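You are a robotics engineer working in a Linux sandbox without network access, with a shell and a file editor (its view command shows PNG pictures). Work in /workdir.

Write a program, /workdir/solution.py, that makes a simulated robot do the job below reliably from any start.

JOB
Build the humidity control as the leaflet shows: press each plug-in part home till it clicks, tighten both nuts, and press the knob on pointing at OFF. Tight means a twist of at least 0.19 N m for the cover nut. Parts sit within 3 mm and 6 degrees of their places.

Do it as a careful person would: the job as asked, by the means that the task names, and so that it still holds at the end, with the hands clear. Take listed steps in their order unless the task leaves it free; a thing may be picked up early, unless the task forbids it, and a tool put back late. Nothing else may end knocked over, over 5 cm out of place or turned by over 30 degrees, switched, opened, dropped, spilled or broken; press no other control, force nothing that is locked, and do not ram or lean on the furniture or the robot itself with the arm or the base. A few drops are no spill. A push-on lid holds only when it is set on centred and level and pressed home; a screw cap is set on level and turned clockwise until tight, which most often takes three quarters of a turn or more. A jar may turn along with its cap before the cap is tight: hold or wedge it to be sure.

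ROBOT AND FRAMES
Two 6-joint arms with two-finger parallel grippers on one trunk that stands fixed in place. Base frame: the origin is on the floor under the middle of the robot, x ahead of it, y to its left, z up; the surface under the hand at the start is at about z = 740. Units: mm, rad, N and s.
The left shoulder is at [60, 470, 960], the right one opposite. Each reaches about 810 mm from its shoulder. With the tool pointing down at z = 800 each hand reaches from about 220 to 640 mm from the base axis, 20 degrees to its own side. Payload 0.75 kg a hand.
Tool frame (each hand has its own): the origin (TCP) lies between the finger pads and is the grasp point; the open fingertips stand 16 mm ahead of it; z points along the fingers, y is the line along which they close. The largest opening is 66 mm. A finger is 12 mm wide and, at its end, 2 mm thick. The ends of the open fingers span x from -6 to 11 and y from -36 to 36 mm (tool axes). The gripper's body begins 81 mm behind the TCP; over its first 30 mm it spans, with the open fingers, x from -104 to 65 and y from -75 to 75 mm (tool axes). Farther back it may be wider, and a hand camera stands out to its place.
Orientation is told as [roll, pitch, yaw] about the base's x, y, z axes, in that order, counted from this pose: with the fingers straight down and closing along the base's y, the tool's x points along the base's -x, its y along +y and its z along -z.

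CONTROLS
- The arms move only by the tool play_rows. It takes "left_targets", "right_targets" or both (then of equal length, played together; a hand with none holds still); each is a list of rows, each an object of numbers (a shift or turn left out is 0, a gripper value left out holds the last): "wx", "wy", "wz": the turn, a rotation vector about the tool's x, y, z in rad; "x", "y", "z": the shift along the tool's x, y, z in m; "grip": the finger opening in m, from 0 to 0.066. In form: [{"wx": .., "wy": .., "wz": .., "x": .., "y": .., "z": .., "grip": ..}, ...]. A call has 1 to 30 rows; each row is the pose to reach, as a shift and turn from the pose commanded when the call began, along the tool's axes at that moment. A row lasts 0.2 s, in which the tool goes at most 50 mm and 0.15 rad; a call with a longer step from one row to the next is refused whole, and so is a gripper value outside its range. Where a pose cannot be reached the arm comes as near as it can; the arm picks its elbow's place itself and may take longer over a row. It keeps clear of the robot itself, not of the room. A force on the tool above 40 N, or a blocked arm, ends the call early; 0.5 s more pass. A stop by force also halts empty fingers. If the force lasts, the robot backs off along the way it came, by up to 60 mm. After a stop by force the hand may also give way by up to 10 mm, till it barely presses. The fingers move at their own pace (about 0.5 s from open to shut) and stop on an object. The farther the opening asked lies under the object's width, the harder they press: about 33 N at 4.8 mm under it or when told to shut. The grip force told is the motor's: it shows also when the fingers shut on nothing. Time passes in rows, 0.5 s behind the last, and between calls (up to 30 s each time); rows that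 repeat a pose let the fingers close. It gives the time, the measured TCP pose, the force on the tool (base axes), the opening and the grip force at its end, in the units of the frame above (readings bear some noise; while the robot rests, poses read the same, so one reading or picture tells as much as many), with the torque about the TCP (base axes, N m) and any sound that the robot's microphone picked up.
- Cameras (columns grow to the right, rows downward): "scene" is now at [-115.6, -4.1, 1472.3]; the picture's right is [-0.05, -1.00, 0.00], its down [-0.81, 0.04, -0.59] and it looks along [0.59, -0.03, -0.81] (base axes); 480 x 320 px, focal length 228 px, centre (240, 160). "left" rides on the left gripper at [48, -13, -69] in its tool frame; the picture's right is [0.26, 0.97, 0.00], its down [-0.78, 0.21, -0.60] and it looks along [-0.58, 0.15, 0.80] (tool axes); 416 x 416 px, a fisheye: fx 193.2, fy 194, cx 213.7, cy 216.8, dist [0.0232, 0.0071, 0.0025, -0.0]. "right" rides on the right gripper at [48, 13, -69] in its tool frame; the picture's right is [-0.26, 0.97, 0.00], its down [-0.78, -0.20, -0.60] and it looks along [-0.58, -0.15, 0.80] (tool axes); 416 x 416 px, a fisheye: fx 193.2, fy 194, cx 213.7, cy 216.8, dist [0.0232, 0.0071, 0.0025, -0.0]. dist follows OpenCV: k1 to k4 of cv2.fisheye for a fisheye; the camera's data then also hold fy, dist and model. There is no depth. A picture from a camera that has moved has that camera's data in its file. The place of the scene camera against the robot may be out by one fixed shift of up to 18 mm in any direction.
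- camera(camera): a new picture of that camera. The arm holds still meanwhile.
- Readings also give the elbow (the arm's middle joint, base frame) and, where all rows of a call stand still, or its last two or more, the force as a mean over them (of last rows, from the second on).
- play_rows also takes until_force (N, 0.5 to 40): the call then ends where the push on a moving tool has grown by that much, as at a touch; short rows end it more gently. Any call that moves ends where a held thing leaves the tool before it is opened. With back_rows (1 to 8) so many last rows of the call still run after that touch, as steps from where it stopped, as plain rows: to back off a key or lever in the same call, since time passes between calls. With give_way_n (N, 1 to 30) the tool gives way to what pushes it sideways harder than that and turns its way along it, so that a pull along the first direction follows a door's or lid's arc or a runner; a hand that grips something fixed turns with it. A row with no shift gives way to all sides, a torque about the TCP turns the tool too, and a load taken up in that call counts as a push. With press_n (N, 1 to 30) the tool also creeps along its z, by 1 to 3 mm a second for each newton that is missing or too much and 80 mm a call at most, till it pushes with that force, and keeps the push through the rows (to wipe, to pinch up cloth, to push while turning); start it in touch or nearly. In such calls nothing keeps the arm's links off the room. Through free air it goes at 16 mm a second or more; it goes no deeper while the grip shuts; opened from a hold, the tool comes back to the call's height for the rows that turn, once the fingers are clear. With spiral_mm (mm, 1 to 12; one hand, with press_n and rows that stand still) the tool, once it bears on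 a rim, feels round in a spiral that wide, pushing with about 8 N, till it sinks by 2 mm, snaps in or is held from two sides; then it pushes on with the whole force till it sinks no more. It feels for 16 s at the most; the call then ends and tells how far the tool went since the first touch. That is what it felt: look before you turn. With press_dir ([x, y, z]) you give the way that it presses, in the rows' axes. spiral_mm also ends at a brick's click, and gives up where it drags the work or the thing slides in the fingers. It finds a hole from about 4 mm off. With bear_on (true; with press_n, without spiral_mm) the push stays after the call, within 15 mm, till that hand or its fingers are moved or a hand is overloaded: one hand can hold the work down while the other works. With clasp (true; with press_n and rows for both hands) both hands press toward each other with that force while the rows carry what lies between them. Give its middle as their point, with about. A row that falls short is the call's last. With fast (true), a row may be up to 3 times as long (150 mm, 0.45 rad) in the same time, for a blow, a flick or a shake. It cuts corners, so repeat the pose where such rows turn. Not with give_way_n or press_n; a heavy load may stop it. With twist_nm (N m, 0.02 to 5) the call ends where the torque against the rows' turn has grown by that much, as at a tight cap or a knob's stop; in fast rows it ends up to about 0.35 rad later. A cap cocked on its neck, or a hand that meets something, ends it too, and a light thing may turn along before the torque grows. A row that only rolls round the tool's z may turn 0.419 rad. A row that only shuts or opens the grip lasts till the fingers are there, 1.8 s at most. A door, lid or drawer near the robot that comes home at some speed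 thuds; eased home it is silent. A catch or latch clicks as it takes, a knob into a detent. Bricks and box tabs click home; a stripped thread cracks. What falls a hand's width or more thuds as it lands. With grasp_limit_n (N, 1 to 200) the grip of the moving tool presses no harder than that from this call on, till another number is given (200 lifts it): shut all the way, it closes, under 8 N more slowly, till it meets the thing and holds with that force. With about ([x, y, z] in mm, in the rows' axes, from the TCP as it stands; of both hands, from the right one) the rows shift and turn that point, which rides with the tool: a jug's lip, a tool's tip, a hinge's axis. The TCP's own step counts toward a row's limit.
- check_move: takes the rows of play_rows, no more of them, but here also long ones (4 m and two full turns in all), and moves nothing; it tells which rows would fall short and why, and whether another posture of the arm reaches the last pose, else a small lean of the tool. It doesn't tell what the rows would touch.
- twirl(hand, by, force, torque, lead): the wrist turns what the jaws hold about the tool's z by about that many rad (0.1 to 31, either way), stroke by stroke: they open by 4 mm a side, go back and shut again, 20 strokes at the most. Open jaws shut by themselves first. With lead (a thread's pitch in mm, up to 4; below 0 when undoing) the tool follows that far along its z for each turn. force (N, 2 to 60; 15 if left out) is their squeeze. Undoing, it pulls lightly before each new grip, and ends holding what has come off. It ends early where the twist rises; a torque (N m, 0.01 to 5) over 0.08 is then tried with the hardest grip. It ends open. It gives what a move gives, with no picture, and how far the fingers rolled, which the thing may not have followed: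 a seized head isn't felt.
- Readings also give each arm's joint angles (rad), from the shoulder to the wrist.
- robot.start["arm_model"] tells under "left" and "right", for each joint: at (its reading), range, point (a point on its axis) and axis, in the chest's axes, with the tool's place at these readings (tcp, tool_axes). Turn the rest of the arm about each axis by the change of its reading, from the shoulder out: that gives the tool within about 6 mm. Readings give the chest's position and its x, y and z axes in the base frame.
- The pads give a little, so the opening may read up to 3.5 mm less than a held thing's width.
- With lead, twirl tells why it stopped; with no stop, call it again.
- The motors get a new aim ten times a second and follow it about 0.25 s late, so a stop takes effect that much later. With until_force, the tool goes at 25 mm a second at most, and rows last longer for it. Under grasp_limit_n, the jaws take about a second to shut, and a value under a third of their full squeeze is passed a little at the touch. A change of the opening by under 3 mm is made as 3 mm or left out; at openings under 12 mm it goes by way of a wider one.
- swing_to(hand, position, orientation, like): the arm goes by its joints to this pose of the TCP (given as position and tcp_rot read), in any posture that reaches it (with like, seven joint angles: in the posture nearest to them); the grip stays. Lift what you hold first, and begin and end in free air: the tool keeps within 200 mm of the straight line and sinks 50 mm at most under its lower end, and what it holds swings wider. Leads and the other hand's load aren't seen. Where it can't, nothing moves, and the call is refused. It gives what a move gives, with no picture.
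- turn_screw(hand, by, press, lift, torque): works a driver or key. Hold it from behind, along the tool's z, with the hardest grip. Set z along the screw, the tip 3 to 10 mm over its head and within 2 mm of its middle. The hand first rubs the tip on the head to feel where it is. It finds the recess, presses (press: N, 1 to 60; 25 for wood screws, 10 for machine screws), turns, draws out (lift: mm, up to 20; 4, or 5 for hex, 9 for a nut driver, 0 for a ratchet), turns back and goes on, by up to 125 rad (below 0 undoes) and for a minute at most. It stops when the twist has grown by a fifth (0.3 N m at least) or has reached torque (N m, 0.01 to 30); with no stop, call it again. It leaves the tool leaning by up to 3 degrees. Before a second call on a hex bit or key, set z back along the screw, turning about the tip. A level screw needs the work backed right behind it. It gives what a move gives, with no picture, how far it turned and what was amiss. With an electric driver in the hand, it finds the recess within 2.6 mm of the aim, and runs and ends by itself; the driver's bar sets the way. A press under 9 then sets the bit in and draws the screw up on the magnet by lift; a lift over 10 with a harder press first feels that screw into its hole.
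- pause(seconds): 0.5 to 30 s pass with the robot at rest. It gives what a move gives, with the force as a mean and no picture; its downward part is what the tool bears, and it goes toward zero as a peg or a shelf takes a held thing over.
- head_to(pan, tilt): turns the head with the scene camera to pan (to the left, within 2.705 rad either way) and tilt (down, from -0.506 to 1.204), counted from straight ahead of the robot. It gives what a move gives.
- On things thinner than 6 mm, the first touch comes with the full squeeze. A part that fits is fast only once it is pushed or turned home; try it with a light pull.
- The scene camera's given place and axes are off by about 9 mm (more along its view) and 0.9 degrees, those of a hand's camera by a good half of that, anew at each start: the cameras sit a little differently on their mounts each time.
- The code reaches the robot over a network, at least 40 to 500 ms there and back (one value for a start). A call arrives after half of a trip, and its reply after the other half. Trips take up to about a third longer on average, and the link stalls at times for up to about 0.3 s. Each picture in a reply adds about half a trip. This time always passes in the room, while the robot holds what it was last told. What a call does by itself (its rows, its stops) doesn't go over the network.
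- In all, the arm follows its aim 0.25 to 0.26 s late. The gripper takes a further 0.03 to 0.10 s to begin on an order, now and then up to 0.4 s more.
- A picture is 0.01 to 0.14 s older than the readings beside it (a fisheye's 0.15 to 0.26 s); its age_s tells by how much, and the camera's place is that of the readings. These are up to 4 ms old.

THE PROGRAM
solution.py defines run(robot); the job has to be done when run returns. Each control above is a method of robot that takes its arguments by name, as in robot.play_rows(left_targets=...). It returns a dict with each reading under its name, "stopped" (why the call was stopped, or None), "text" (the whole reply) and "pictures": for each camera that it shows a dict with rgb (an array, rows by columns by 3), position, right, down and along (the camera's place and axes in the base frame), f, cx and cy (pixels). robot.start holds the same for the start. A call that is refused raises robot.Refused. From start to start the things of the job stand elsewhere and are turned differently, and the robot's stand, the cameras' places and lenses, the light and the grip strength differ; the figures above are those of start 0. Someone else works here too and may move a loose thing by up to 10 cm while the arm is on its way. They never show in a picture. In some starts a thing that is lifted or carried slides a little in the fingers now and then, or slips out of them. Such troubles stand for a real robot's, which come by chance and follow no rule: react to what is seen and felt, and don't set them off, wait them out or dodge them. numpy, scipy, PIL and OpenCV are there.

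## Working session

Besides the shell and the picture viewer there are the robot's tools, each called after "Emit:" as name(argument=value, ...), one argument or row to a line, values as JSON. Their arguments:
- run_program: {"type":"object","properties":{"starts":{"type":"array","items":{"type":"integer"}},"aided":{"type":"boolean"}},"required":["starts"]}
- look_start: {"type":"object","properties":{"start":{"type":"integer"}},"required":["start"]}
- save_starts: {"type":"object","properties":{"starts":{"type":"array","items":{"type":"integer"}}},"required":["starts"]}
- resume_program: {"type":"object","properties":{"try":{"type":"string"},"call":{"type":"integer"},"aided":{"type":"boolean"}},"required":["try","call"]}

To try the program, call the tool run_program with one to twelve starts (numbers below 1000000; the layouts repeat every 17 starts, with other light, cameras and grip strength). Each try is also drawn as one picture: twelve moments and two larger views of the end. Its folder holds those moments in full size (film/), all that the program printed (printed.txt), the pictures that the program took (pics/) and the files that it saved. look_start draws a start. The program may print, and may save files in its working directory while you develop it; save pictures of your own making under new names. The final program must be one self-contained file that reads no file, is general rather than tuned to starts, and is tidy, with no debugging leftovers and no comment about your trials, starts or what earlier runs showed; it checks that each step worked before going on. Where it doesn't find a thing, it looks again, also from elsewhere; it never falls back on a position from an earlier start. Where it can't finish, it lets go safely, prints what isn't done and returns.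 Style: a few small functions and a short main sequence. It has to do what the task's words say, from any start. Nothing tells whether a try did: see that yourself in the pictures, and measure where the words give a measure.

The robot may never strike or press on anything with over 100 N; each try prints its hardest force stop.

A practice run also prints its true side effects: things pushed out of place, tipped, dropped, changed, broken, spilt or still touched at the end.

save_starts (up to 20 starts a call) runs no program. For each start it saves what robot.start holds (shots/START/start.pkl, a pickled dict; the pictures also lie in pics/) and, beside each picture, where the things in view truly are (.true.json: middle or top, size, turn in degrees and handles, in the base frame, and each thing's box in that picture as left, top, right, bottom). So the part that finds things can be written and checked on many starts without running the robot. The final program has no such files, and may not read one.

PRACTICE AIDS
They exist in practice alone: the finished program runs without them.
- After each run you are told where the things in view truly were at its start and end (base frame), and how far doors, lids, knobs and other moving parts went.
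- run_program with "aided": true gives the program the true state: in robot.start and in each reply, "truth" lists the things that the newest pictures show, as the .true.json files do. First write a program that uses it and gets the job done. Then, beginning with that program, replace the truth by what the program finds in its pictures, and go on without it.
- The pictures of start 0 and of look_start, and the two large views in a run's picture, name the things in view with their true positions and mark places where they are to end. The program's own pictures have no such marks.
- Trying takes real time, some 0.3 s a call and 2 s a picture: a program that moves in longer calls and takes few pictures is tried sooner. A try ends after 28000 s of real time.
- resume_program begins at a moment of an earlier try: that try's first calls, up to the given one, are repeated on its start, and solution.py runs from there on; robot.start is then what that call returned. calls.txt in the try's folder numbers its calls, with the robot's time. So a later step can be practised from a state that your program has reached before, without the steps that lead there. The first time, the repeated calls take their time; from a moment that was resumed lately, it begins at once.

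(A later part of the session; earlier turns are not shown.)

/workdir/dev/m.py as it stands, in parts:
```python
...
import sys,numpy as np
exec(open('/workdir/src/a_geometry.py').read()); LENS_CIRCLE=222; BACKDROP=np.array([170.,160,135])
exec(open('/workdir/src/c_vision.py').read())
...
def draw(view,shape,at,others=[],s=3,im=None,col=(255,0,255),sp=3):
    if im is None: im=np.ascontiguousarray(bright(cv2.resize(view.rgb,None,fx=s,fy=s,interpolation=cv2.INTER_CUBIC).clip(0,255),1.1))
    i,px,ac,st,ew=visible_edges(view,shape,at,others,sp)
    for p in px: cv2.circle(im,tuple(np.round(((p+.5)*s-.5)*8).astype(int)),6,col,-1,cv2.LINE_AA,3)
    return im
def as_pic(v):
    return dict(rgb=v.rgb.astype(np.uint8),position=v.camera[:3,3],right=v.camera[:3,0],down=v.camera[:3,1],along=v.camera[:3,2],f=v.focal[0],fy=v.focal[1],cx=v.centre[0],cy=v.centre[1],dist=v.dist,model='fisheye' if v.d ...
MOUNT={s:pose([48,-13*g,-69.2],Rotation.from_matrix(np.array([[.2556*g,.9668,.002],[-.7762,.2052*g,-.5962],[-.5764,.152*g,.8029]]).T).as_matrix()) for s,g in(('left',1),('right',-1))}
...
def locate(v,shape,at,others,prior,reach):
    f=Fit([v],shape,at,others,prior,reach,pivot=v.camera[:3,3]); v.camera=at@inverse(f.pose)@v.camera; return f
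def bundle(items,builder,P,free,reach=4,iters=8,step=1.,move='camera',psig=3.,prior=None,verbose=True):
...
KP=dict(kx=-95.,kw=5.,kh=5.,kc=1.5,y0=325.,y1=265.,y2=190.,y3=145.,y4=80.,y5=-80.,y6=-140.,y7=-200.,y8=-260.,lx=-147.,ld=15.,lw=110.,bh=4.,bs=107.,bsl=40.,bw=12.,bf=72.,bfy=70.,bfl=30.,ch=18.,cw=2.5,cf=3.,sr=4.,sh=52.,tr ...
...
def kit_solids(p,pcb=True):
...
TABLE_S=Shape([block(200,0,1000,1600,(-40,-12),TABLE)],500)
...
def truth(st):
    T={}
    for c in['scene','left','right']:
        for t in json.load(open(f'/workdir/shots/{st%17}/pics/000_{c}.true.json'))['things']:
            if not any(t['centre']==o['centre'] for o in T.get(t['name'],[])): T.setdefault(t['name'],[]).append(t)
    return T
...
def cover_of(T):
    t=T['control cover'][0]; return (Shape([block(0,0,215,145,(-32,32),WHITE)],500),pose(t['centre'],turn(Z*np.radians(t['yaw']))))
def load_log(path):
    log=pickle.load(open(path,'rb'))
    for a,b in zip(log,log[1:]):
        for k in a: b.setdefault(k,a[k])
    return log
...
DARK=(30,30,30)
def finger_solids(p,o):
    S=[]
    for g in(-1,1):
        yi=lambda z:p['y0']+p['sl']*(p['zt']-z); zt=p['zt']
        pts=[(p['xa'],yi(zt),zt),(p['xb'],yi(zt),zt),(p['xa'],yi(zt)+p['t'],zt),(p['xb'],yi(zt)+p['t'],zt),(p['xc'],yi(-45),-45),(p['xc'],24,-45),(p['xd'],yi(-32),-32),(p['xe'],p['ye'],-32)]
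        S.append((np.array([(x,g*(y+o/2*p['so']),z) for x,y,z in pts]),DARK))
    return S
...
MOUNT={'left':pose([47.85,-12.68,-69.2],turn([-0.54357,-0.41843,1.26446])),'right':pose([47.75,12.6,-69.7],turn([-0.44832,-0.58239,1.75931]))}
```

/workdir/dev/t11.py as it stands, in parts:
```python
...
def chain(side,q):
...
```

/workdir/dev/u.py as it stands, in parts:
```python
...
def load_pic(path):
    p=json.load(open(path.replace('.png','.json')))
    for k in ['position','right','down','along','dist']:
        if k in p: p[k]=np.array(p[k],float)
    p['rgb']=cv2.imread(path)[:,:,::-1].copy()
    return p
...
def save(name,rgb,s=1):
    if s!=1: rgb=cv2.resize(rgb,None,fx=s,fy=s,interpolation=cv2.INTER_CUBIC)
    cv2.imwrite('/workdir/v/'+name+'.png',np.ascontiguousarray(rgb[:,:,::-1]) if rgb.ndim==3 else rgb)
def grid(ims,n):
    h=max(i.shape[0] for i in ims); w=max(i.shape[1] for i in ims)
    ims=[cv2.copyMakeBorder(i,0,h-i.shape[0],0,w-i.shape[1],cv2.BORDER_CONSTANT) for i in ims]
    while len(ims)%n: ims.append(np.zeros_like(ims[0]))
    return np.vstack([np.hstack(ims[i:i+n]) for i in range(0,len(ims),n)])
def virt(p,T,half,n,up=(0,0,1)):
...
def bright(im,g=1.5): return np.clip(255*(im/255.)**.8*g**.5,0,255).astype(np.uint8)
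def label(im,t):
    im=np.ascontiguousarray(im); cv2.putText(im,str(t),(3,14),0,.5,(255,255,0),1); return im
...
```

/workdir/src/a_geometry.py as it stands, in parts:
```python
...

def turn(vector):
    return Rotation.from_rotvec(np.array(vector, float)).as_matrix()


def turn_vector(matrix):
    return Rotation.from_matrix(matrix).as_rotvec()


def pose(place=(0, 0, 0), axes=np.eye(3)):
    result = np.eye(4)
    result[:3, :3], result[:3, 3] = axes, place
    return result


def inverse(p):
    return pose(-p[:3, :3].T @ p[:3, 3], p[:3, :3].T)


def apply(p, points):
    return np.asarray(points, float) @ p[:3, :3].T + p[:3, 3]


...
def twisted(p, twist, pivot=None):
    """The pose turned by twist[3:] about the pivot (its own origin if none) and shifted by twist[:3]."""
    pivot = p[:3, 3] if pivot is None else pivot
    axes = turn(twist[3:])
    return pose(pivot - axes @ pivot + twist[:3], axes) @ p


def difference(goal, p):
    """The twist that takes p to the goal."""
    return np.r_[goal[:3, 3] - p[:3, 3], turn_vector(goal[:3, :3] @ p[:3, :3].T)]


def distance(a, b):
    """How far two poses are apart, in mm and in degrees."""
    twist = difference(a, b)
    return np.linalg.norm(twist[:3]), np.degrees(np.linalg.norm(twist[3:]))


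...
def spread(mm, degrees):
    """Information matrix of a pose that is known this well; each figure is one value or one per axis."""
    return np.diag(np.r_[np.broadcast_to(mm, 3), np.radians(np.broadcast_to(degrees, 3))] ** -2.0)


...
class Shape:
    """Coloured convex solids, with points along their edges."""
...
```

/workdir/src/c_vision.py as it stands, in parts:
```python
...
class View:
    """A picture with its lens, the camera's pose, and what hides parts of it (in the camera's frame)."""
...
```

```bash
cd /workdir/dev; cat > t14.py <<'E'
from t11 import *
np.set_printoptions(precision=2,suppress=True,linewidth=170)
for st in [0,4,7,15]:
    log=load_log(f'../runs/007_start{st}/log.pkl')
    for side in ['left','right']:
      for kind in ['step','move']:
        L=[l for l in log if l['side']==side and 'qc' in l and l['kind']==kind]
        E=[];Tq=[];G=[]
        for l in L:
            q=np.delete(l[side+'_joint angles'],2); T,ax,pt,tau=chain(side,q)
            J=np.c_[np.cross(ax,T[:3,3]-pt)/1000,ax].T
            Tq.append(J.T@np.r_[l[side+'_contact_force'],l[side+'_wrist_torque']]); E.append(q-l['qc']); G.append(tau)
        E=np.array(E);Tq=np.array(Tq);G=np.array(G); out=[]
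        for j in range(6):
            A=np.c_[Tq[:,j],np.ones(len(E))]
            if j in(1,2,4) and kind=='move': A=np.c_[A,G[:,j]]
            x=np.linalg.lstsq(A,E[:,j]*1000,rcond=None)[0]
            out.append(f'k={1000/x[0]:.0f} b={x[1:].round(1)} sd={np.std(E[:,j]*1000-A@x):.1f} T={np.percentile(np.abs(Tq[:,j]),90):.2f}')
        print(st,side[0],' | '.join(out))
E
python t14.py; python - <<'E'
import pickle
d=pickle.load(open('/workdir/shots/0/start.pkl','rb')); print(d['arm_model']['left'])
E
```

```text
0 l k=2785 b=[0.2] sd=3.1 T=1.25 | k=95 b=[7.4] sd=11.1 T=1.36 | k=172 b=[-1.2] sd=4.3 T=1.94 | k=-76 b=[8.1] sd=3.1 T=0.27 | k=-719 b=[-1.2] sd=3.1 T=1.57 | k=-14 b=[-2.2] sd=2.6 T=0.06
0 l k=6043 b=[0.8] sd=3.4 T=0.67 | k=145 b=[ 3.7 -0.2] sd=9.0 T=1.39 | k=194 b=[30.5 -8.1] sd=8.2 T=2.02 | k=26235 b=[7.5] sd=7.0 T=0.26 | k=5884 b=[-0.   5.5] sd=6.8 T=1.45 | k=-28 b=[-3.4] sd=5.9 T=0.06
0 r k=3331 b=[0.1] sd=2.5 T=1.37 | k=122 b=[16.6] sd=11.3 T=1.80 | k=190 b=[-15.] sd=3.4 T=1.97 | k=-80 b=[15.1] sd=1.7 T=0.27 | k=-427 b=[8.7] sd=3.0 T=1.66 | k=-19 b=[-13.] sd=2.6 T=0.06
0 r k=950 b=[0.4] sd=2.8 T=0.58 | k=134 b=[ 9.8 -0.3] sd=10.9 T=1.47 | k=249 b=[11.1 -4. ] sd=8.4 T=2.30 | k=-174 b=[8.7] sd=5.9 T=0.24 | k=2167 b=[1.7 7.4] sd=6.6 T=1.69 | k=-35 b=[-4.8] sd=6.2 T=0.05
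4 l k=17114 b=[0.7] sd=2.9 T=1.15 | k=83 b=[5.5] sd=9.7 T=1.33 | k=201 b=[-2.5] sd=3.5 T=1.75 | k=-80 b=[6.4] sd=2.5 T=0.23 | k=-760 b=[2.2] sd=3.4 T=1.49 | k=-17 b=[-3.6] sd=2.2 T=0.05
4 l k=1210 b=[0.2] sd=2.8 T=0.73 | k=175 b=[ 8.4 -0.7] sd=9.8 T=1.39 | k=360 b=[-10.1   2.6] sd=7.8 T=2.23 | k=-1591 b=[7.2] sd=8.7 T=0.25 | k=2726 b=[-0.8  0.9] sd=5.9 T=1.54 | k=-48 b=[-4.4] sd=7.3 T=0.05
4 r k=3131 b=[0.2] sd=3.0 T=1.32 | k=109 b=[9.9] sd=10.4 T=1.65 | k=186 b=[-7.3] sd=4.0 T=1.71 | k=-67 b=[-1.9] sd=2.6 T=0.26 | k=-722 b=[9.] sd=2.9 T=1.43 | k=-14 b=[-2.5] sd=2.8 T=0.06
4 r k=5024 b=[-0.5] sd=2.9 T=0.62 | k=92 b=[-1.6  0.5] sd=8.9 T=1.27 | k=239 b=[ 2.9 -0.9] sd=7.1 T=1.75 | k=-108 b=[-2.8] sd=7.4 T=0.24 | k=2493 b=[0.3 7.2] sd=6.3 T=1.33 | k=-86 b=[0.3] sd=6.5 T=0.06
7 l k=8925 b=[-0.3] sd=2.3 T=1.35 | k=116 b=[10.2] sd=11.8 T=1.29 | k=179 b=[-7.5] sd=5.6 T=1.92 | k=-74 b=[9.6] sd=3.2 T=0.28 | k=-819 b=[5.4] sd=4.1 T=1.53 | k=-13 b=[-11.9] sd=3.8 T=0.06
7 l k=3274 b=[1.5] sd=3.4 T=0.65 | k=187 b=[-0.5  1. ] sd=11.6 T=1.50 | k=384 b=[27.2 -8.2] sd=9.7 T=2.30 | k=597 b=[1.5] sd=7.0 T=0.27 | k=880 b=[4.  8.3] sd=6.7 T=1.90 | k=-100 b=[-0.4] sd=7.0 T=0.05
7 r k=3511 b=[-1.7] sd=2.7 T=1.15 | k=122 b=[7.] sd=11.0 T=1.49 | k=186 b=[-3.1] sd=5.9 T=1.72 | k=-55 b=[12.9] sd=2.2 T=0.25 | k=-403 b=[0.7] sd=3.2 T=1.47 | k=-15 b=[-8.4] sd=3.3 T=0.06
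7 r k=5529 b=[-0.7] sd=3.1 T=0.77 | k=109 b=[4.1 0.1] sd=9.5 T=1.44 | k=384 b=[16.3 -4.1] sd=8.2 T=1.90 | k=-617 b=[7.4] sd=7.7 T=0.24 | k=616 b=[0.3 6.1] sd=6.1 T=1.57 | k=76 b=[-3.] sd=6.2 T=0.06
15 l k=2007 b=[-1.] sd=2.3 T=1.25 | k=113 b=[5.9] sd=12.1 T=1.31 | k=183 b=[-1.9] sd=4.0 T=1.87 | k=-80 b=[10.4] sd=2.4 T=0.28 | k=-391 b=[-2.5] sd=3.0 T=1.43 | k=-18 b=[-5.4] sd=3.6 T=0.05
15 l k=-1107 b=[-1.3] sd=2.3 T=0.64 | k=124 b=[ 8.8 -0.7] sd=9.3 T=1.49 | k=241 b=[1.8 0.3] sd=7.0 T=1.93 | k=-173 b=[12.4] sd=10.2 T=0.25 | k=-15278 b=[-5.1  3.3] sd=6.3 T=1.35 | k=-701 b=[-9.1] sd=9.4 T=0.05
15 r k=5498 b=[-0.9] sd=2.9 T=1.35 | k=109 b=[11.1] sd=10.6 T=1.82 | k=172 b=[-6.3] sd=3.8 T=1.78 | k=-70 b=[8.4] sd=2.0 T=0.30 | k=-454 b=[5.5] sd=2.9 T=1.54 | k=-14 b=[-6.9] sd=2.6 T=0.06
15 r k=3193 b=[-0.] sd=2.8 T=0.74 | k=133 b=[ 8.9 -0.5] sd=9.0 T=1.46 | k=321 b=[ 38.5 -10.1] sd=10.3 T=2.11 | k=-248 b=[1.7] sd=6.7 T=0.26 | k=545 b=[1.2 2.4] sd=7.3 T=1.64 | k=-17 b=[-2.1] sd=7.0 T=0.04
{'at': [0.90181, 0.26197, 0.0, 1.3186, -0.00035, 1.57778, 0.89762], 'range': [[-3.05433, 3.05433], [-1.81514, 1.22173], [0.0, 0.0], [0.03491, 3.10669], [-3.05433, 3.05433], [-1.8326, 2.19911], [-3.05433, 3.05433]], 'point': [[60.0, 470.0, -48.0], [60.0, 470.0, 0.0], [60.0, 470.0, 0.0], [143.9, 363.9, 274.3], [267.9, 207.1, 272.4], [329.9, 128.6, 271.4], [328.9, 130.0, 166.7]], 'axis': [[0.0, 0.0, -1.0], [0.7844, 0.6202, 0.0], [0.0, 0.0, 0.0], [0.7844, 0.6202, 0.0], [-0.6202, 0.7844, 0.0098], [0.7844, 0.6202, 0.0004], [0.01, -0.0134, 0.9999]], 'slides': [False, False, False, False, False, False, False], 'tcp': [328.0, 131.3, 71.7], 'tool_axes': [[-1.0, 0.0033, 0.0093], [0.0035, 0.9999, 0.0134], [-0.0092, 0.0134, -0.9999]]}
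```

```bash
cd /workdir/dev; cat > t15.py <<'E'
from m import *
np.set_printoptions(precision=2,suppress=True,linewidth=160)
P,G=pickle.load(open('fing.pkl','rb')); print({k:round(v,2) for k,v in P.items()})
ims=[]
for st,side in[(0,'left')]:
    L=[l for l in load_log(f'../runs/007_start{st}/log.pkl') if l['kind']=='pic' and l['side']==side]
    for o in(66,36,10,0):
        S=[l['pictures'][side]['rgb'].astype(float) for l in L if abs(l[side+'_opening']-o)<2]; print(o,len(S),[l[side+'_opening'] for l in L if abs(l[side+'_opening']-o)<2])
        im=np.mean(S,0); v=View(L[0]['pictures'][side]); v.camera=MOUNT[side]
        im=np.ascontiguousarray(np.clip(255*(cv2.resize(im,None,fx=2,fy=2)/255)**.5,0,255).astype(np.uint8))
        im=draw(v,Shape(finger_solids(P,o)),G[(st,side)],s=2,im=im); ims.append(im[280:])
save('a',grid(ims,2))
E
python t15.py; ls ../runs/006_start0/pics | grep png | tr '\n' ' '
```

```text
{'xa': np.float64(5.55), 'xb': np.float64(-4.96), 'zt': np.float64(17.43), 'y0': np.float64(0.01), 'sl': np.float64(0.1), 't': np.float64(1.28), 'xc': np.float64(-29.12), 'xd': np.float64(13.7), 'xe': np.float64(14.15), 'ye': np.float64(22.91), 'so': np.float64(1.05)}
66 12 [65.9, 65.9, 65.9, 65.9, 65.9, 65.9, 65.9, 65.9, 65.9, 65.9, 65.9, 65.9]
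36 4 [36.0, 36.0, 36.0, 36.0]
10 4 [9.9, 9.9, 9.9, 9.9]
0 6 [0.0, 0.0, 0.0, 0.0, 0.0, 0.0]
000_left.png 000_right.png 000_scene.png 006_right.png 009_right.png 012_left.png 017_right.png 020_right.png 024_right.png 026_left.png 031_right.png 035_right.png 040_right.png 043_right.png 048_left.png 050_right.png 055_left.png 057_right.png 062_left.png 064_right.png 069_left.png 071_right.png 076_left.png 078_right.png 083_left.png 085_right.png 090_left.png 092_right.png 
```

View /workdir/v/a.png

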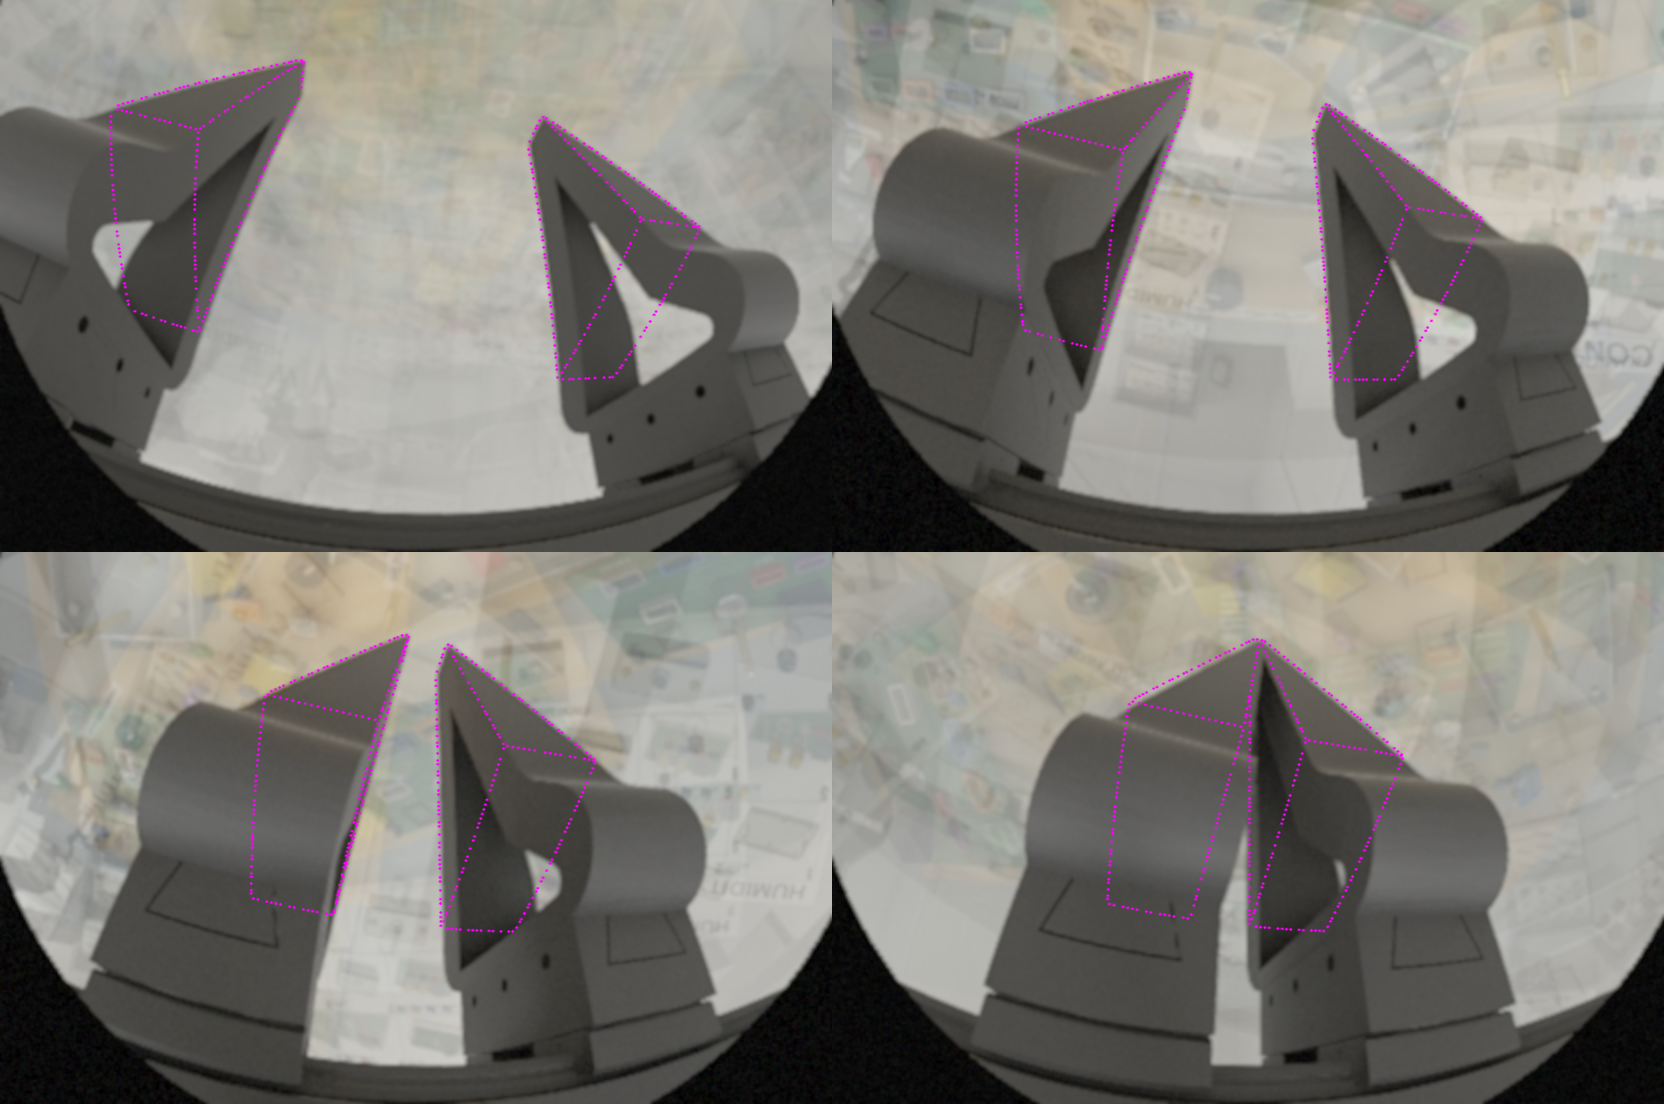

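```bash
cd /workdir; cat > src/d_kinematics.py <<'E'


# ---------------------------------------------------------------- an arm's joints, and how it differs from its readings

UPPER_ARM, FOREARM, HAND, ELBOW_SET = 305.8, 300.0, 199.7, 0.1963
LOWEST = np.array([-3.054, -1.815, 0.25, -3.054, 0.2, -3.054])
HIGHEST = np.array([3.054, 1.2217, 3.107, 3.054, 2.199, 3.054])


def about(axis, angles):
    angles = np.asarray(angles)
    return turn(np.outer(angles, axis)).reshape(*angles.shape, 3, 3)


def forward(sign, joints):
    """Tool poses in the robot's frame for rows of joint angles; sign is 1 for the right arm, -1 for the left."""
    waist, shoulder, elbow, forearm, wrist, roll = np.moveaxis(joints, -1, 0)
    swung = about(Z, sign * waist)
    upper, lower = swung @ about(Y, shoulder + ELBOW_SET), swung @ about(Y, shoulder + elbow)
    axes = lower @ about(Z, sign * forearm) @ about(Y, wrist) @ about(Z, sign * roll)
    reach = UPPER_ARM * upper[..., 2] + FOREARM * lower[..., 2] + HAND * axes[..., 2]
    return pose(reach + (60, -470 * sign, 960), axes)


def backward(sign, tools):
    """Joint angles for tool poses in the robot's frame; out of reach, the elbow's angle is out of its range."""
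    axes = tools[..., :3, :3]
    x, y, z = np.moveaxis(tools[..., :3, 3] - HAND * axes[..., 2] - (60, -470 * sign, 960), -1, 0)
    span = np.sqrt(x * x + y * y + z * z)
    waist = np.arctan2(y, x)
    lift = np.arccos(np.clip((UPPER_ARM ** 2 + span ** 2 - FOREARM ** 2) / (2 * UPPER_ARM * span), -1, 1))
    bend = np.arccos(np.clip((span ** 2 - UPPER_ARM ** 2 - FOREARM ** 2) / (2 * UPPER_ARM * FOREARM), -1, 1))
    upper = np.arctan2(np.hypot(x, y), z) - lift
    cos, sin = np.cos(waist)[..., None], np.sin(waist)[..., None]
    out, side = cos * axes[..., 0, :] + sin * axes[..., 1, :], cos * axes[..., 1, :] - sin * axes[..., 0, :]
    cos, sin = np.cos(upper + bend)[..., None], np.sin(upper + bend)[..., None]
    below, along = cos * out - sin * axes[..., 2, :], sin * out + cos * axes[..., 2, :]
    return np.stack([sign * waist, upper - ELBOW_SET, bend + ELBOW_SET, sign * np.arctan2(side[..., 2], below[..., 2]),
                     np.arccos(np.clip(along[..., 2], -1, 1)), sign * np.arctan2(along[..., 1], -along[..., 0])], -1)


def slack(joints):
    """How far the joint nearest to an end of its range is from that end."""
    return np.minimum(joints - LOWEST, HIGHEST - joints).min(-1)


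class Calibration:
    """An arm's true place against the kit board, its joint offsets and its camera's seat, learnt from pictures."""

    def __init__(self, sign, base, mount):
        self.sign, self.given_base, self.given_mount = sign, base, mount
        self.prior = np.r_[12, 12, 8, 0.01, 0.01, 0.02, 0.01, 0.01, 0.015, 0.06, 0.04, 0.06,
                           5, 5, 5, 0.007, 0.007, 0.007] ** -2.0
        self.values, self.covariance = np.zeros(18), np.diag(1 / self.prior)
        self.sightings = []
        self.base, self.offsets, self.mount = self._unpack(self.values)

    def _unpack(self, values):
        return twisted(self.given_base, values[:6], np.zeros(3)), values[6:12], twisted(self.given_mount, values[12:])

    def tool(self, joints):
        return self.base @ forward(self.sign, joints + self.offsets)

    def joints(self, tools):
        return backward(self.sign, inverse(self.base) @ tools) - self.offsets

    def _cameras(self, values, joints):
        """Camera poses: against the kit board for a row of joint angles, against the fingers for a row of NaN."""
        base, offsets, mount = self._unpack(values)
        tools = base @ forward(self.sign, np.nan_to_num(joints) + offsets)
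        return np.where(np.isnan(joints[:, :1, None]), mount, tools @ mount)

    def _linear(self, joints):
        cameras = self._cameras(self.values, joints)
        nudged = [difference(self._cameras(self.values + 1e-5 * step, joints), cameras) for step in np.eye(18)]
        return cameras, np.stack(nudged, -1) / 1e-5

    def expect(self, joints):
        """The camera's pose at these joint angles, and the information matrix of that."""
        cameras, slopes = self._linear(joints[None])
        return cameras[0], np.linalg.inv(slopes[0] @ self.covariance @ slopes[0].T + np.linalg.inv(spread(0.5, 0.12)))

    def learn(self, joints, camera, information):
        trust = np.linalg.inv(np.linalg.inv(information + spread(100, 30)) + np.linalg.inv(spread(0.4, 0.1)))
        self.sightings.append((joints, camera, trust))
        joints, seen, trust = map(np.array, zip(*self.sightings))
        for first in (True, False, False):
            cameras, slopes = self._linear(joints)
            misses = difference(seen, cameras)
            weights = 1 / (1 + np.einsum("ni,nij,nj->n", misses, trust, misses) / 20)
            weights[-1] = 1 if first else weights[-1]
            pulls = weights[:, None, None] * slopes.transpose(0, 2, 1) @ trust
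            self.covariance = np.linalg.inv((pulls @ slopes).sum(0) + np.diag(self.prior))
            self.values = self.values + self.covariance @ (np.einsum("nki,ni->k", pulls, misses) - self.prior * self.values)
        self.base, self.offsets, self.mount = self._unpack(self.values)
E
python - <<'E'
import re
s=open('/workdir/src/a_geometry.py').read()
s=s.replace('''def turn(vector):
    return Rotation.from_rotvec(np.array(vector, float)).as_matrix()


def turn_vector(matrix):
    return Rotation.from_matrix(matrix).as_rotvec()


def pose(place=(0, 0, 0), axes=np.eye(3)):
    result = np.eye(4)
    result[:3, :3], result[:3, 3] = axes, place
    return result


def inverse(p):
    return pose(-p[:3, :3].T @ p[:3, 3], p[:3, :3].T)
''','''def turn(vector):
    return Rotation.from_rotvec(np.array(vector, float)).as_matrix()


def turn_vector(matrix):
    return Rotation.from_matrix(matrix).as_rotvec()


def pose(place=(0, 0, 0), axes=np.eye(3)):
    result = np.zeros(np.broadcast_shapes(np.shape(place)[:-1], np.shape(axes)[:-2]) + (4, 4))
    result[..., :3, :3], result[..., :3, 3], result[..., 3, 3] = axes, place, 1
    return result


def inverse(p):
    back = np.swapaxes(p[..., :3, :3], -1, -2)
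    return pose(-(back @ p[..., :3, 3:])[..., 0], back)
''')
s=s.replace('''    return np.asarray(points, float) @ p[:3, :3].T + p[:3, 3]
''','''    points = np.asarray(points, float)
    return points @ np.swapaxes(p[..., :3, :3], -1, -2) + (p[..., None, :3, 3] if points.ndim > 1 else p[..., :3, 3])
''')
s=s.replace('''    return np.r_[goal[:3, 3] - p[:3, 3], turn_vector(goal[:3, :3] @ p[:3, :3].T)]
''','''    axes = goal[..., :3, :3] @ np.swapaxes(p[..., :3, :3], -1, -2)
    return np.concatenate([goal[..., :3, 3] - p[..., :3, 3], turn_vector(axes)], -1)
''')
s=s.replace('''    return np.linalg.norm(twist[:3]), np.degrees(np.linalg.norm(twist[3:]))''','''    return np.linalg.norm(twist[..., :3], axis=-1), np.degrees(np.linalg.norm(twist[..., 3:], axis=-1))''')
open('/workdir/src/a_geometry.py','w').write(s)
E
cd dev; cat >> m.py <<'E'
exec(open('/workdir/src/d_kinematics.py').read())
SIGN={'left':-1,'right':1}
def calib_of(st,side):
    T=truth(st); kit=pose([*T['control kit board'][0]['centre'][:2],752])
    c=Calibration(SIGN[side],inverse(kit),MOUNT[side])
    for d in pickle.load(open('/workdir/dev/loc.pkl','rb')):
        if d['st']==st and d['side']==side and d['score']>.55 and d['count']>250:
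            c.learn(backward(SIGN[side],d['read']@inverse(MOUNT[side])),inverse(kit)@d['cam'],d['info'])
    return c
E
cat > t16.py <<'E'
from m import *
import time
np.set_printoptions(precision=1,suppress=True,linewidth=160)
C={}
for st in[0,4,7,15]:
    for side in['left','right']:
        t=time.time(); c=C[st,side]=calib_of(st,side)
        j,seen,tr=map(np.array,zip(*c.sightings)); r=difference(seen,c._cameras(c.values,j))
        sc=np.where(c.prior>10,1000,1)
        print(st,side,c.values*sc,'res',1.48*np.median(np.abs(r),0)*[1,1,1,573,573,573],round(time.time()-t,1))
print(np.sqrt(np.diag(c.covariance))*sc)
pickle.dump({k:(c.values,c.covariance) for k,c in C.items()},open('cal.pkl','wb'))
E
python t16.py
```

```text
0 left [ 6.4  0.9  1.1 -3.2 -0.4  1.4 -2.5 -2.4  6.6 10.1 19.8 13.   5.7  0.5 -5.5 -3.7 -6.7 -0.4] res [0.7 0.6 0.5 1.3 1.4 0.6] 0.4
0 right [-12.5   9.7  -7.6  -0.9   9.4  13.8  10.6  -4.5 -14.2 -77.5   2.8 -48.1  -1.3  -0.9  -2.7   1.6   0.9  -0.6] res [0.9 0.5 0.8 1.3 2.  0.6] 0.4
4 left [ -1.5   4.5  -1.9  -2.9   4.1   7.1  -2.5  -1.   -7.2  33.8 -10.8  86.7   0.2  -2.9   0.8   1.2  -2.7  -0.9] res [0.9 0.5 0.6 1.5 2.  0.6] 0.4
4 right [  2.  -14.6  -4.7   1.9   7.6 -24.8 -11.   -7.3  -8.6 116.7 -16.9  32.3   2.9   4.6   1.8  -0.1   2.1   0.1] res [0.6 0.7 0.5 1.1 2.6 0.7] 0.3
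7 left [ -3.3   1.9   3.   -3.8  -4.3   3.7  -0.5   3.2   2.8  14.5 -33.7 -20.1  -5.1   5.   -1.6  -1.4   6.9  -0.1] res [1.1 0.6 0.8 1.7 2.  0.6] 0.4
7 right [  1.3  -2.5  -3.3   2.2   5.6  -5.4  -2.6   1.7 -15.7  21.6  17.2 -44.5  -0.5   1.9   0.4   1.5  -0.2  -0.8] res [0.8 0.6 0.7 1.5 1.8 0.6] 0.3
15 left [11.5  2.2  0.9 -7.1  4.5  4.6 -6.4 -5.8  4.8 35.7 42.8  3.9 -6.5  2.2  5.9 -9.5 -4.5 -0.1] res [1.1 0.6 0.8 2.  2.1 1.2] 0.3
15 right [-11.1   3.1  -1.6  -5.1  -3.2   7.6   5.7   7.5  -7.6 -37.3 -40.5 -46.6   4.7  -0.7  -3.3   5.7  -6.9  -0.5] res [0.5 0.6 0.5 1.5 1.6 1. ] 0.4
[3.  3.8 1.1 1.1 1.3 8.2 8.2 2.2 1.2 0.6 0.7 7.  0.2 0.4 0.3 0.5 0.6 6.9]
```

```bash
cd /workdir/dev; cat >> m.py <<'E'
FP=dict(xa=6.5,xb=-3.5,zt=16.,y0=0.,sl=.1,t=1.2,xc=-31.,yc=26.,xd=15.,xe=15.,ye=22.,kx=13.,kz=-47.,kr=11.,ki=6.,ko=28.,bx=17.,bxx=-22.,bi=5.,bo=28.,so=1.)
def finger_solids(p,o):
    S=[]
    for g in(-1,1):
        yi=lambda z:p['y0']+p['sl']*(p['zt']-z); zt=p['zt']
        pts=[(p['xa'],yi(zt),zt),(p['xb'],yi(zt),zt),(p['xa'],yi(zt)+p['t'],zt),(p['xb'],yi(zt)+p['t'],zt),(p['xc'],yi(-55),-55),(p['xc'],p['yc'],-55),(p['xd'],yi(-35),-35),(p['xe'],p['ye'],-35)]
        kn=[(p['kx']+p['kr']*np.cos(a),y,p['kz']+p['kr']*np.sin(a)) for a in np.arange(16)*np.pi/8 for y in(p['ki'],p['ko'])]
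        ba=list(itertools.product((p['bx'],p['bxx']),(p['bi'],p['bo']),(-85,-52)))
        for P_ in(pts,kn,ba): S.append((np.array([(x,g*(y+o/2*p['so']),z) for x,y,z in P_]),DARK))
    return S
E
cat > t17.py <<'E'
from m import *
np.set_printoptions(precision=2,suppress=True,linewidth=160)
cal=pickle.load(open('cal.pkl','rb')); items=[]
for st in [0,4,7,15]:
    seen={}
    for l in load_log(f'../runs/007_start{st}/log.pkl'):
        if l['kind']=='pic':
            side=l['side']; k=(side,round(l[side+'_opening']/4)); seen[k]=seen.get(k,0)+1
            if seen[k]<=2:
                v=View(l['pictures'][side]); v.camera=twisted(MOUNT[side],cal[st,side][0][12:]); items.append([v,np.eye(4),[],round(l[side+'_opening'],1),(st,side)])
G=sorted(set(i[4] for i in items)); P=dict(FP)
free=[k for k in FP if k!='so']
P=bundle(items,finger_solids,P,free,14,8,move=None)
P=bundle(items,finger_solids,P,free,6,8,move='object',prior=spread(.1,[.02,.02,.2]))
P=bundle(items,finger_solids,P,free+['so'],3,8,move='object',prior=spread(.5,.1))
tw=np.array([difference([i for i in items if i[4]==g][0][1],np.eye(4)) for g in G]); tw[:,3:]*=57.3; print(tw)
pickle.dump(P,open('fing2.pkl','wb'))
ims=[]
for k in (0,1,3,5,38,45):
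    v,at,_,o,g=items[k]; im=np.ascontiguousarray(np.clip(255*(cv2.resize(v.rgb,None,fx=2,fy=2)/255)**.5,0,255).astype(np.uint8))
    im=draw(v,Shape(finger_solids(P,o)),at,s=2,im=im); ims.append(cv2.resize(im[280:],None,fx=.66,fy=.66,interpolation=cv2.INTER_AREA))
save('a',grid(ims,3))
E
time python t17.py
```

```text
score 0.329 xa=8.84 xb=-1.62 zt=15.66 y0=0.12 sl=0.08 t=0.19 xc=-24.46 yc=13.54? xd=17.06 xe=18.88 ye=23.17 kx=15.04 kz=-48.20 kr=10.10 ki=5.43 ko=29.61 bx=16.57 bxx=-14.91 bi=5.48 bo=29.07
score 0.43 xa=8.62 xb=-1.38 zt=14.39 y0=0.00 sl=0.10 t=1.20 xc=-25.81 yc=16.76? xd=18.20 xe=18.52 ye=23.18 kx=15.34 kz=-48.93 kr=9.76 ki=5.35 ko=29.90 bx=16.26 bxx=-15.21 bi=5.82 bo=29.19
score 0.444 xa=8.83 xb=-1.06 zt=13.69 y0=0.01 sl=0.10 t=1.41 xc=-26.02 yc=18.39? xd=18.19 xe=18.46 ye=23.18 kx=15.53 kz=-49.19 kr=9.60 ki=5.29 ko=29.76 bx=16.19 bxx=-15.23 bi=5.97 bo=29.02 so=0.99
[[ 0.04 -0.07  0.99 -0.1  -0.19 -0.31]
 [-0.25  0.39  0.45  0.04 -0.17 -0.44]
 [ 0.12 -0.16  1.41  0.04 -0.15  0.08]
 [-0.17  0.41  0.42  0.13 -0.2   0.21]
 [ 0.14 -0.06  1.57  0.12  0.07 -0.45]
 [-0.25  0.34  0.87 -0.03  0.04  0.24]
 [ 0.22  0.02  0.87  0.05 -0.02 -0.06]
 [ 0.16  0.48 -0.25 -0.17  0.12  0.67]]
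real	0m25.348s
user	0m24.340s
sys	0m1.208s
```

View /workdir/v/a.png

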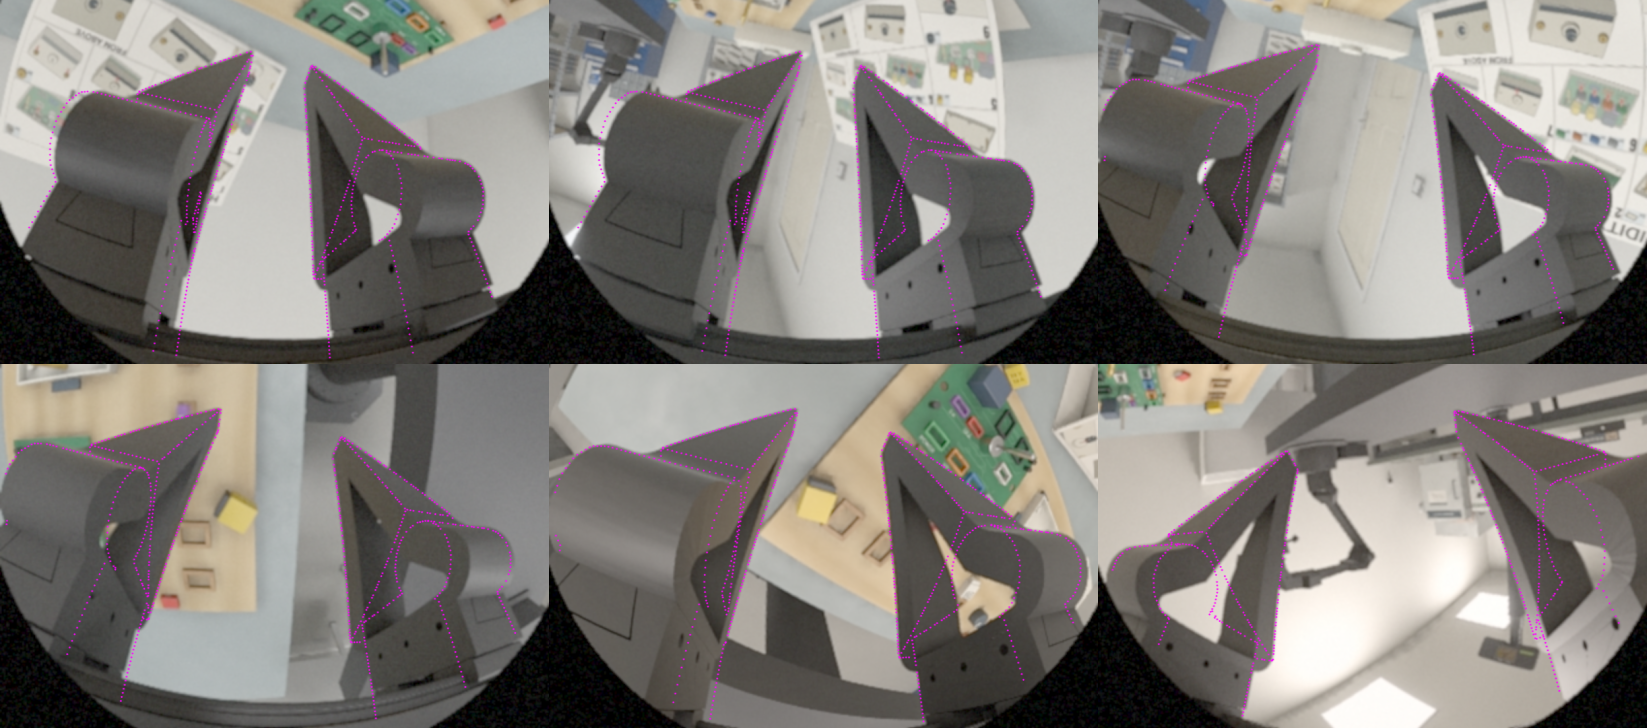

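```bash
cd /workdir/dev; cat >> m.py <<'E'
FP.update(xa=8.7,xb=-1.3,zt=14.8,y0=0,sl=.1,t=1.3,xc=-26,yc=22,xd=18.2,xe=18.4,ye=23.2,kx=15.4,kz=-48.5,kr=9.7,ki=5.3,ko=29.7,bx=16.2,bxx=-15.2,bi=5.9,bo=29)
KIT0=Shape(kit_solids(KP)); TAB0=(TABLE_S,np.eye(4))
def cal_view(path,st,o=66,cal=None):
    side='left' if 'left' in path else 'right'; T=truth(st); kit=pose([*T['control kit board'][0]['centre'][:2],752])
    c=Calibration(SIGN[side],inverse(kit),MOUNT[side]); c.values,c.covariance=pickle.load(open('/workdir/dev/cal.pkl','rb'))[st,side]; c.base,c.offsets,c.mount=c._unpack(c.values)
    v=View(load_pic(path)); q=backward(SIGN[side],v.camera@inverse(MOUNT[side])); v.camera,prior=c.expect(q); v.side=side
    v.riders=[(Shape(finger_solids(FP,o),50),inverse(c.mount))]; cv,at=cover_of(T); v.kin=v.camera.copy()
    v.fit=locate(v,KIT0,np.eye(4),[TAB0,(cv,inverse(kit)@at)],prior,4); return v
E
cat > t18.py <<'E'
from m import *
np.set_printoptions(precision=2,suppress=True,linewidth=160)
import glob
V={}
for f in sorted(glob.glob('../runs/005_start0/pics/*t.png')):
    n=int(f.split('/')[-1][:3])
    if n: V[n]=v=cal_view(f,0); print(n,round(v.fit.score,2),v.fit.count,difference(v.camera,v.kin)[:3],end=' | ')
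pickle.dump(V,open('V5.pkl','wb'))
E
time python t18.py | cut -c1-3000
cat > t19.py <<'E'
from m import *
V=pickle.load(open('V5.pkl','rb')); ims=[]
for ns,T,h in[([143,148,153,157],(358-470,70-40,10),30),([288,290,294,298,302,307],(599-470,-330,30),140),([6,10,17,29,41,46],(70,255,50),45)]:
    for n in ns: ims.append(label(bright(u.virt(as_pic(V[n]),T,h,400)['rgb'],1.1),n))
save('a',grid(ims,4))
E
python t19.py
```

```text
6 0.78 1750 [-0.23  0.07  0.13] | 8 0.75 1569 [-0.39  0.47 -0.04] | 10 0.73 1880 [-0.33  0.06  0.42] | 13 0.71 1969 [-0.03 -0.09 -0.17] | 15 0.78 1852 [-0.15 -0.29 -0.22] | 17 0.75 1883 [-0.09  0.   -0.32] | 19 0.76 1554 [-0.17  0.08 -0.25] | 24 0.68 1464 [-0.36  0.32 -0.31] | 29 0.7 1689 [-0.04 -0.02 -0.19] | 34 0.66 1953 [ 0.05 -0.15 -0.97] | 36 0.71 2042 [-0.01  0.13 -0.78] | 41 0.72 1785 [ 0.12 -0.55 -0.05] | 46 0.61 1545 [ 0.37 -0.    0.22] | 51 0.72 1640 [0.26 0.07 0.19] | 56 0.64 997 [-0.35  0.22  0.18] | 61 0.64 1025 [0.94 0.07 0.45] | 66 0.63 1496 [-0.01 -0.08 -0.01] | 71 0.6 1909 [-0.08  0.01  0.22] | 76 0.56 1504 [-0.35  0.07 -0.89] | 81 0.58 1421 [ 0.76 -0.02  0.21] | 86 0.67 2134 [-0.16 -0.22  0.12] | 91 0.64 1795 [ 0.43 -0.03  0.25] | 96 0.62 1086 [-0.01 -0.14  0.34] | 101 0.63 1633 [0.61 0.1  0.15] | 105 0.61 2086 [0.   0.17 0.35] | 110 0.65 939 [ 0.43  0.01 -0.29] | 115 0.61 1556 [-0.08 -0.55  0.57] | 120 0.61 791 [ 0.56 -0.41 -0.11] | 124 0.7 1105 [0.01 0.26 0.  ] | 129 0.69 983 [-0.2  -0.76  0.8 ] | 134 0.67 897 [-0.84 -0.36 -0.21] | 139 0.7 1523 [ 0.24 -0.19  0.01] | 143 0.71 1286 [ 0.07 -0.22  0.21] | 148 0.74 1431 [-0.3  -1.07  0.57] | 153 0.69 822 [-0.15 -0.04  0.03] | 157 0.73 1748 [0.39 0.09 0.46] | 162 0.71 1559 [-0.48  0.04 -0.23] | 164 0.67 1291 [-0.31 -0.16 -0.22] | 168 0.73 1495 [-0.32 -0.1  -0.11] | 173 0.66 1673 [ 0.37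  0.07 -0.01] | 177 0.69 1146 [-0.38 -0.49 -0.28] | 183 0.71 1508 [-0.24 -0.03  0.04] | 187 0.78 957 [-0.19 -0.18 -0.09] | 192 0.69 806 [-0.56 -0.33  0.57] | 196 0.71 1088 [-0.29 -0.25 -0.12] | 200 0.7 1712 [ 0.12  0.02 -0.06] | 205 0.71 1623 [ 0.25  0.05 -0.02] | 209 0.8 1494 [ 0.06  0.02 -0.21] | 214 0.63 981 [0.42 0.05 0.35] | 218 0.66 637 [ 0.03 -0.62  0.07] | 222 0.71 412 [-0.35 -0.46  0.83] | 227 0.67 646 [-0.14 -0.54  0.32] | 231 0.77 693 [ 0.12 -0.67  0.12] | 236 0.61 1666 [ 0.13 -0.22  0.02] | 240 0.73 1261 [-0.17 -0.34  0.04] | 244 0.81 958 [-0.38 -0.23 -0.08] | 249 0.72 1197 [ 0.07  0.1  -0.52] | 253 0.76 247 [-0.08 -0.64 -0.11] | 257 0.83 105 [-0.44 -0.55  0.73] | 262 0.72 839 [-0.24  0.09  0.64] | 266 0.82 287 [-0.25 -0.58  0.5 ] | 270 0.75 979 [-0.63 -0.38 -0.1 ] | 275 0.82 373 [-0.3  -0.56  0.41] | 279 0.84 422 [-0.94  0.25 -0.07] | 283 0.78 504 [-0.39 -0.72  0.09] | 288 0.93 18 [-0.03 -0.   -0.02] | 290 0.95 17 [-0.04 -0.66  0.18] | 294 0.95 26 [ 0.27 -0.01  0.27] | 298 0.69 310 [ 0.16  0.01 -0.09] | 302 0.96 26 [0.18 0.02 0.08] | 307 0.94 6 [ 0.19 -0.    0.15] | 
real	0m6.479s
user	0m11.401s
sys	0m0.874s
```

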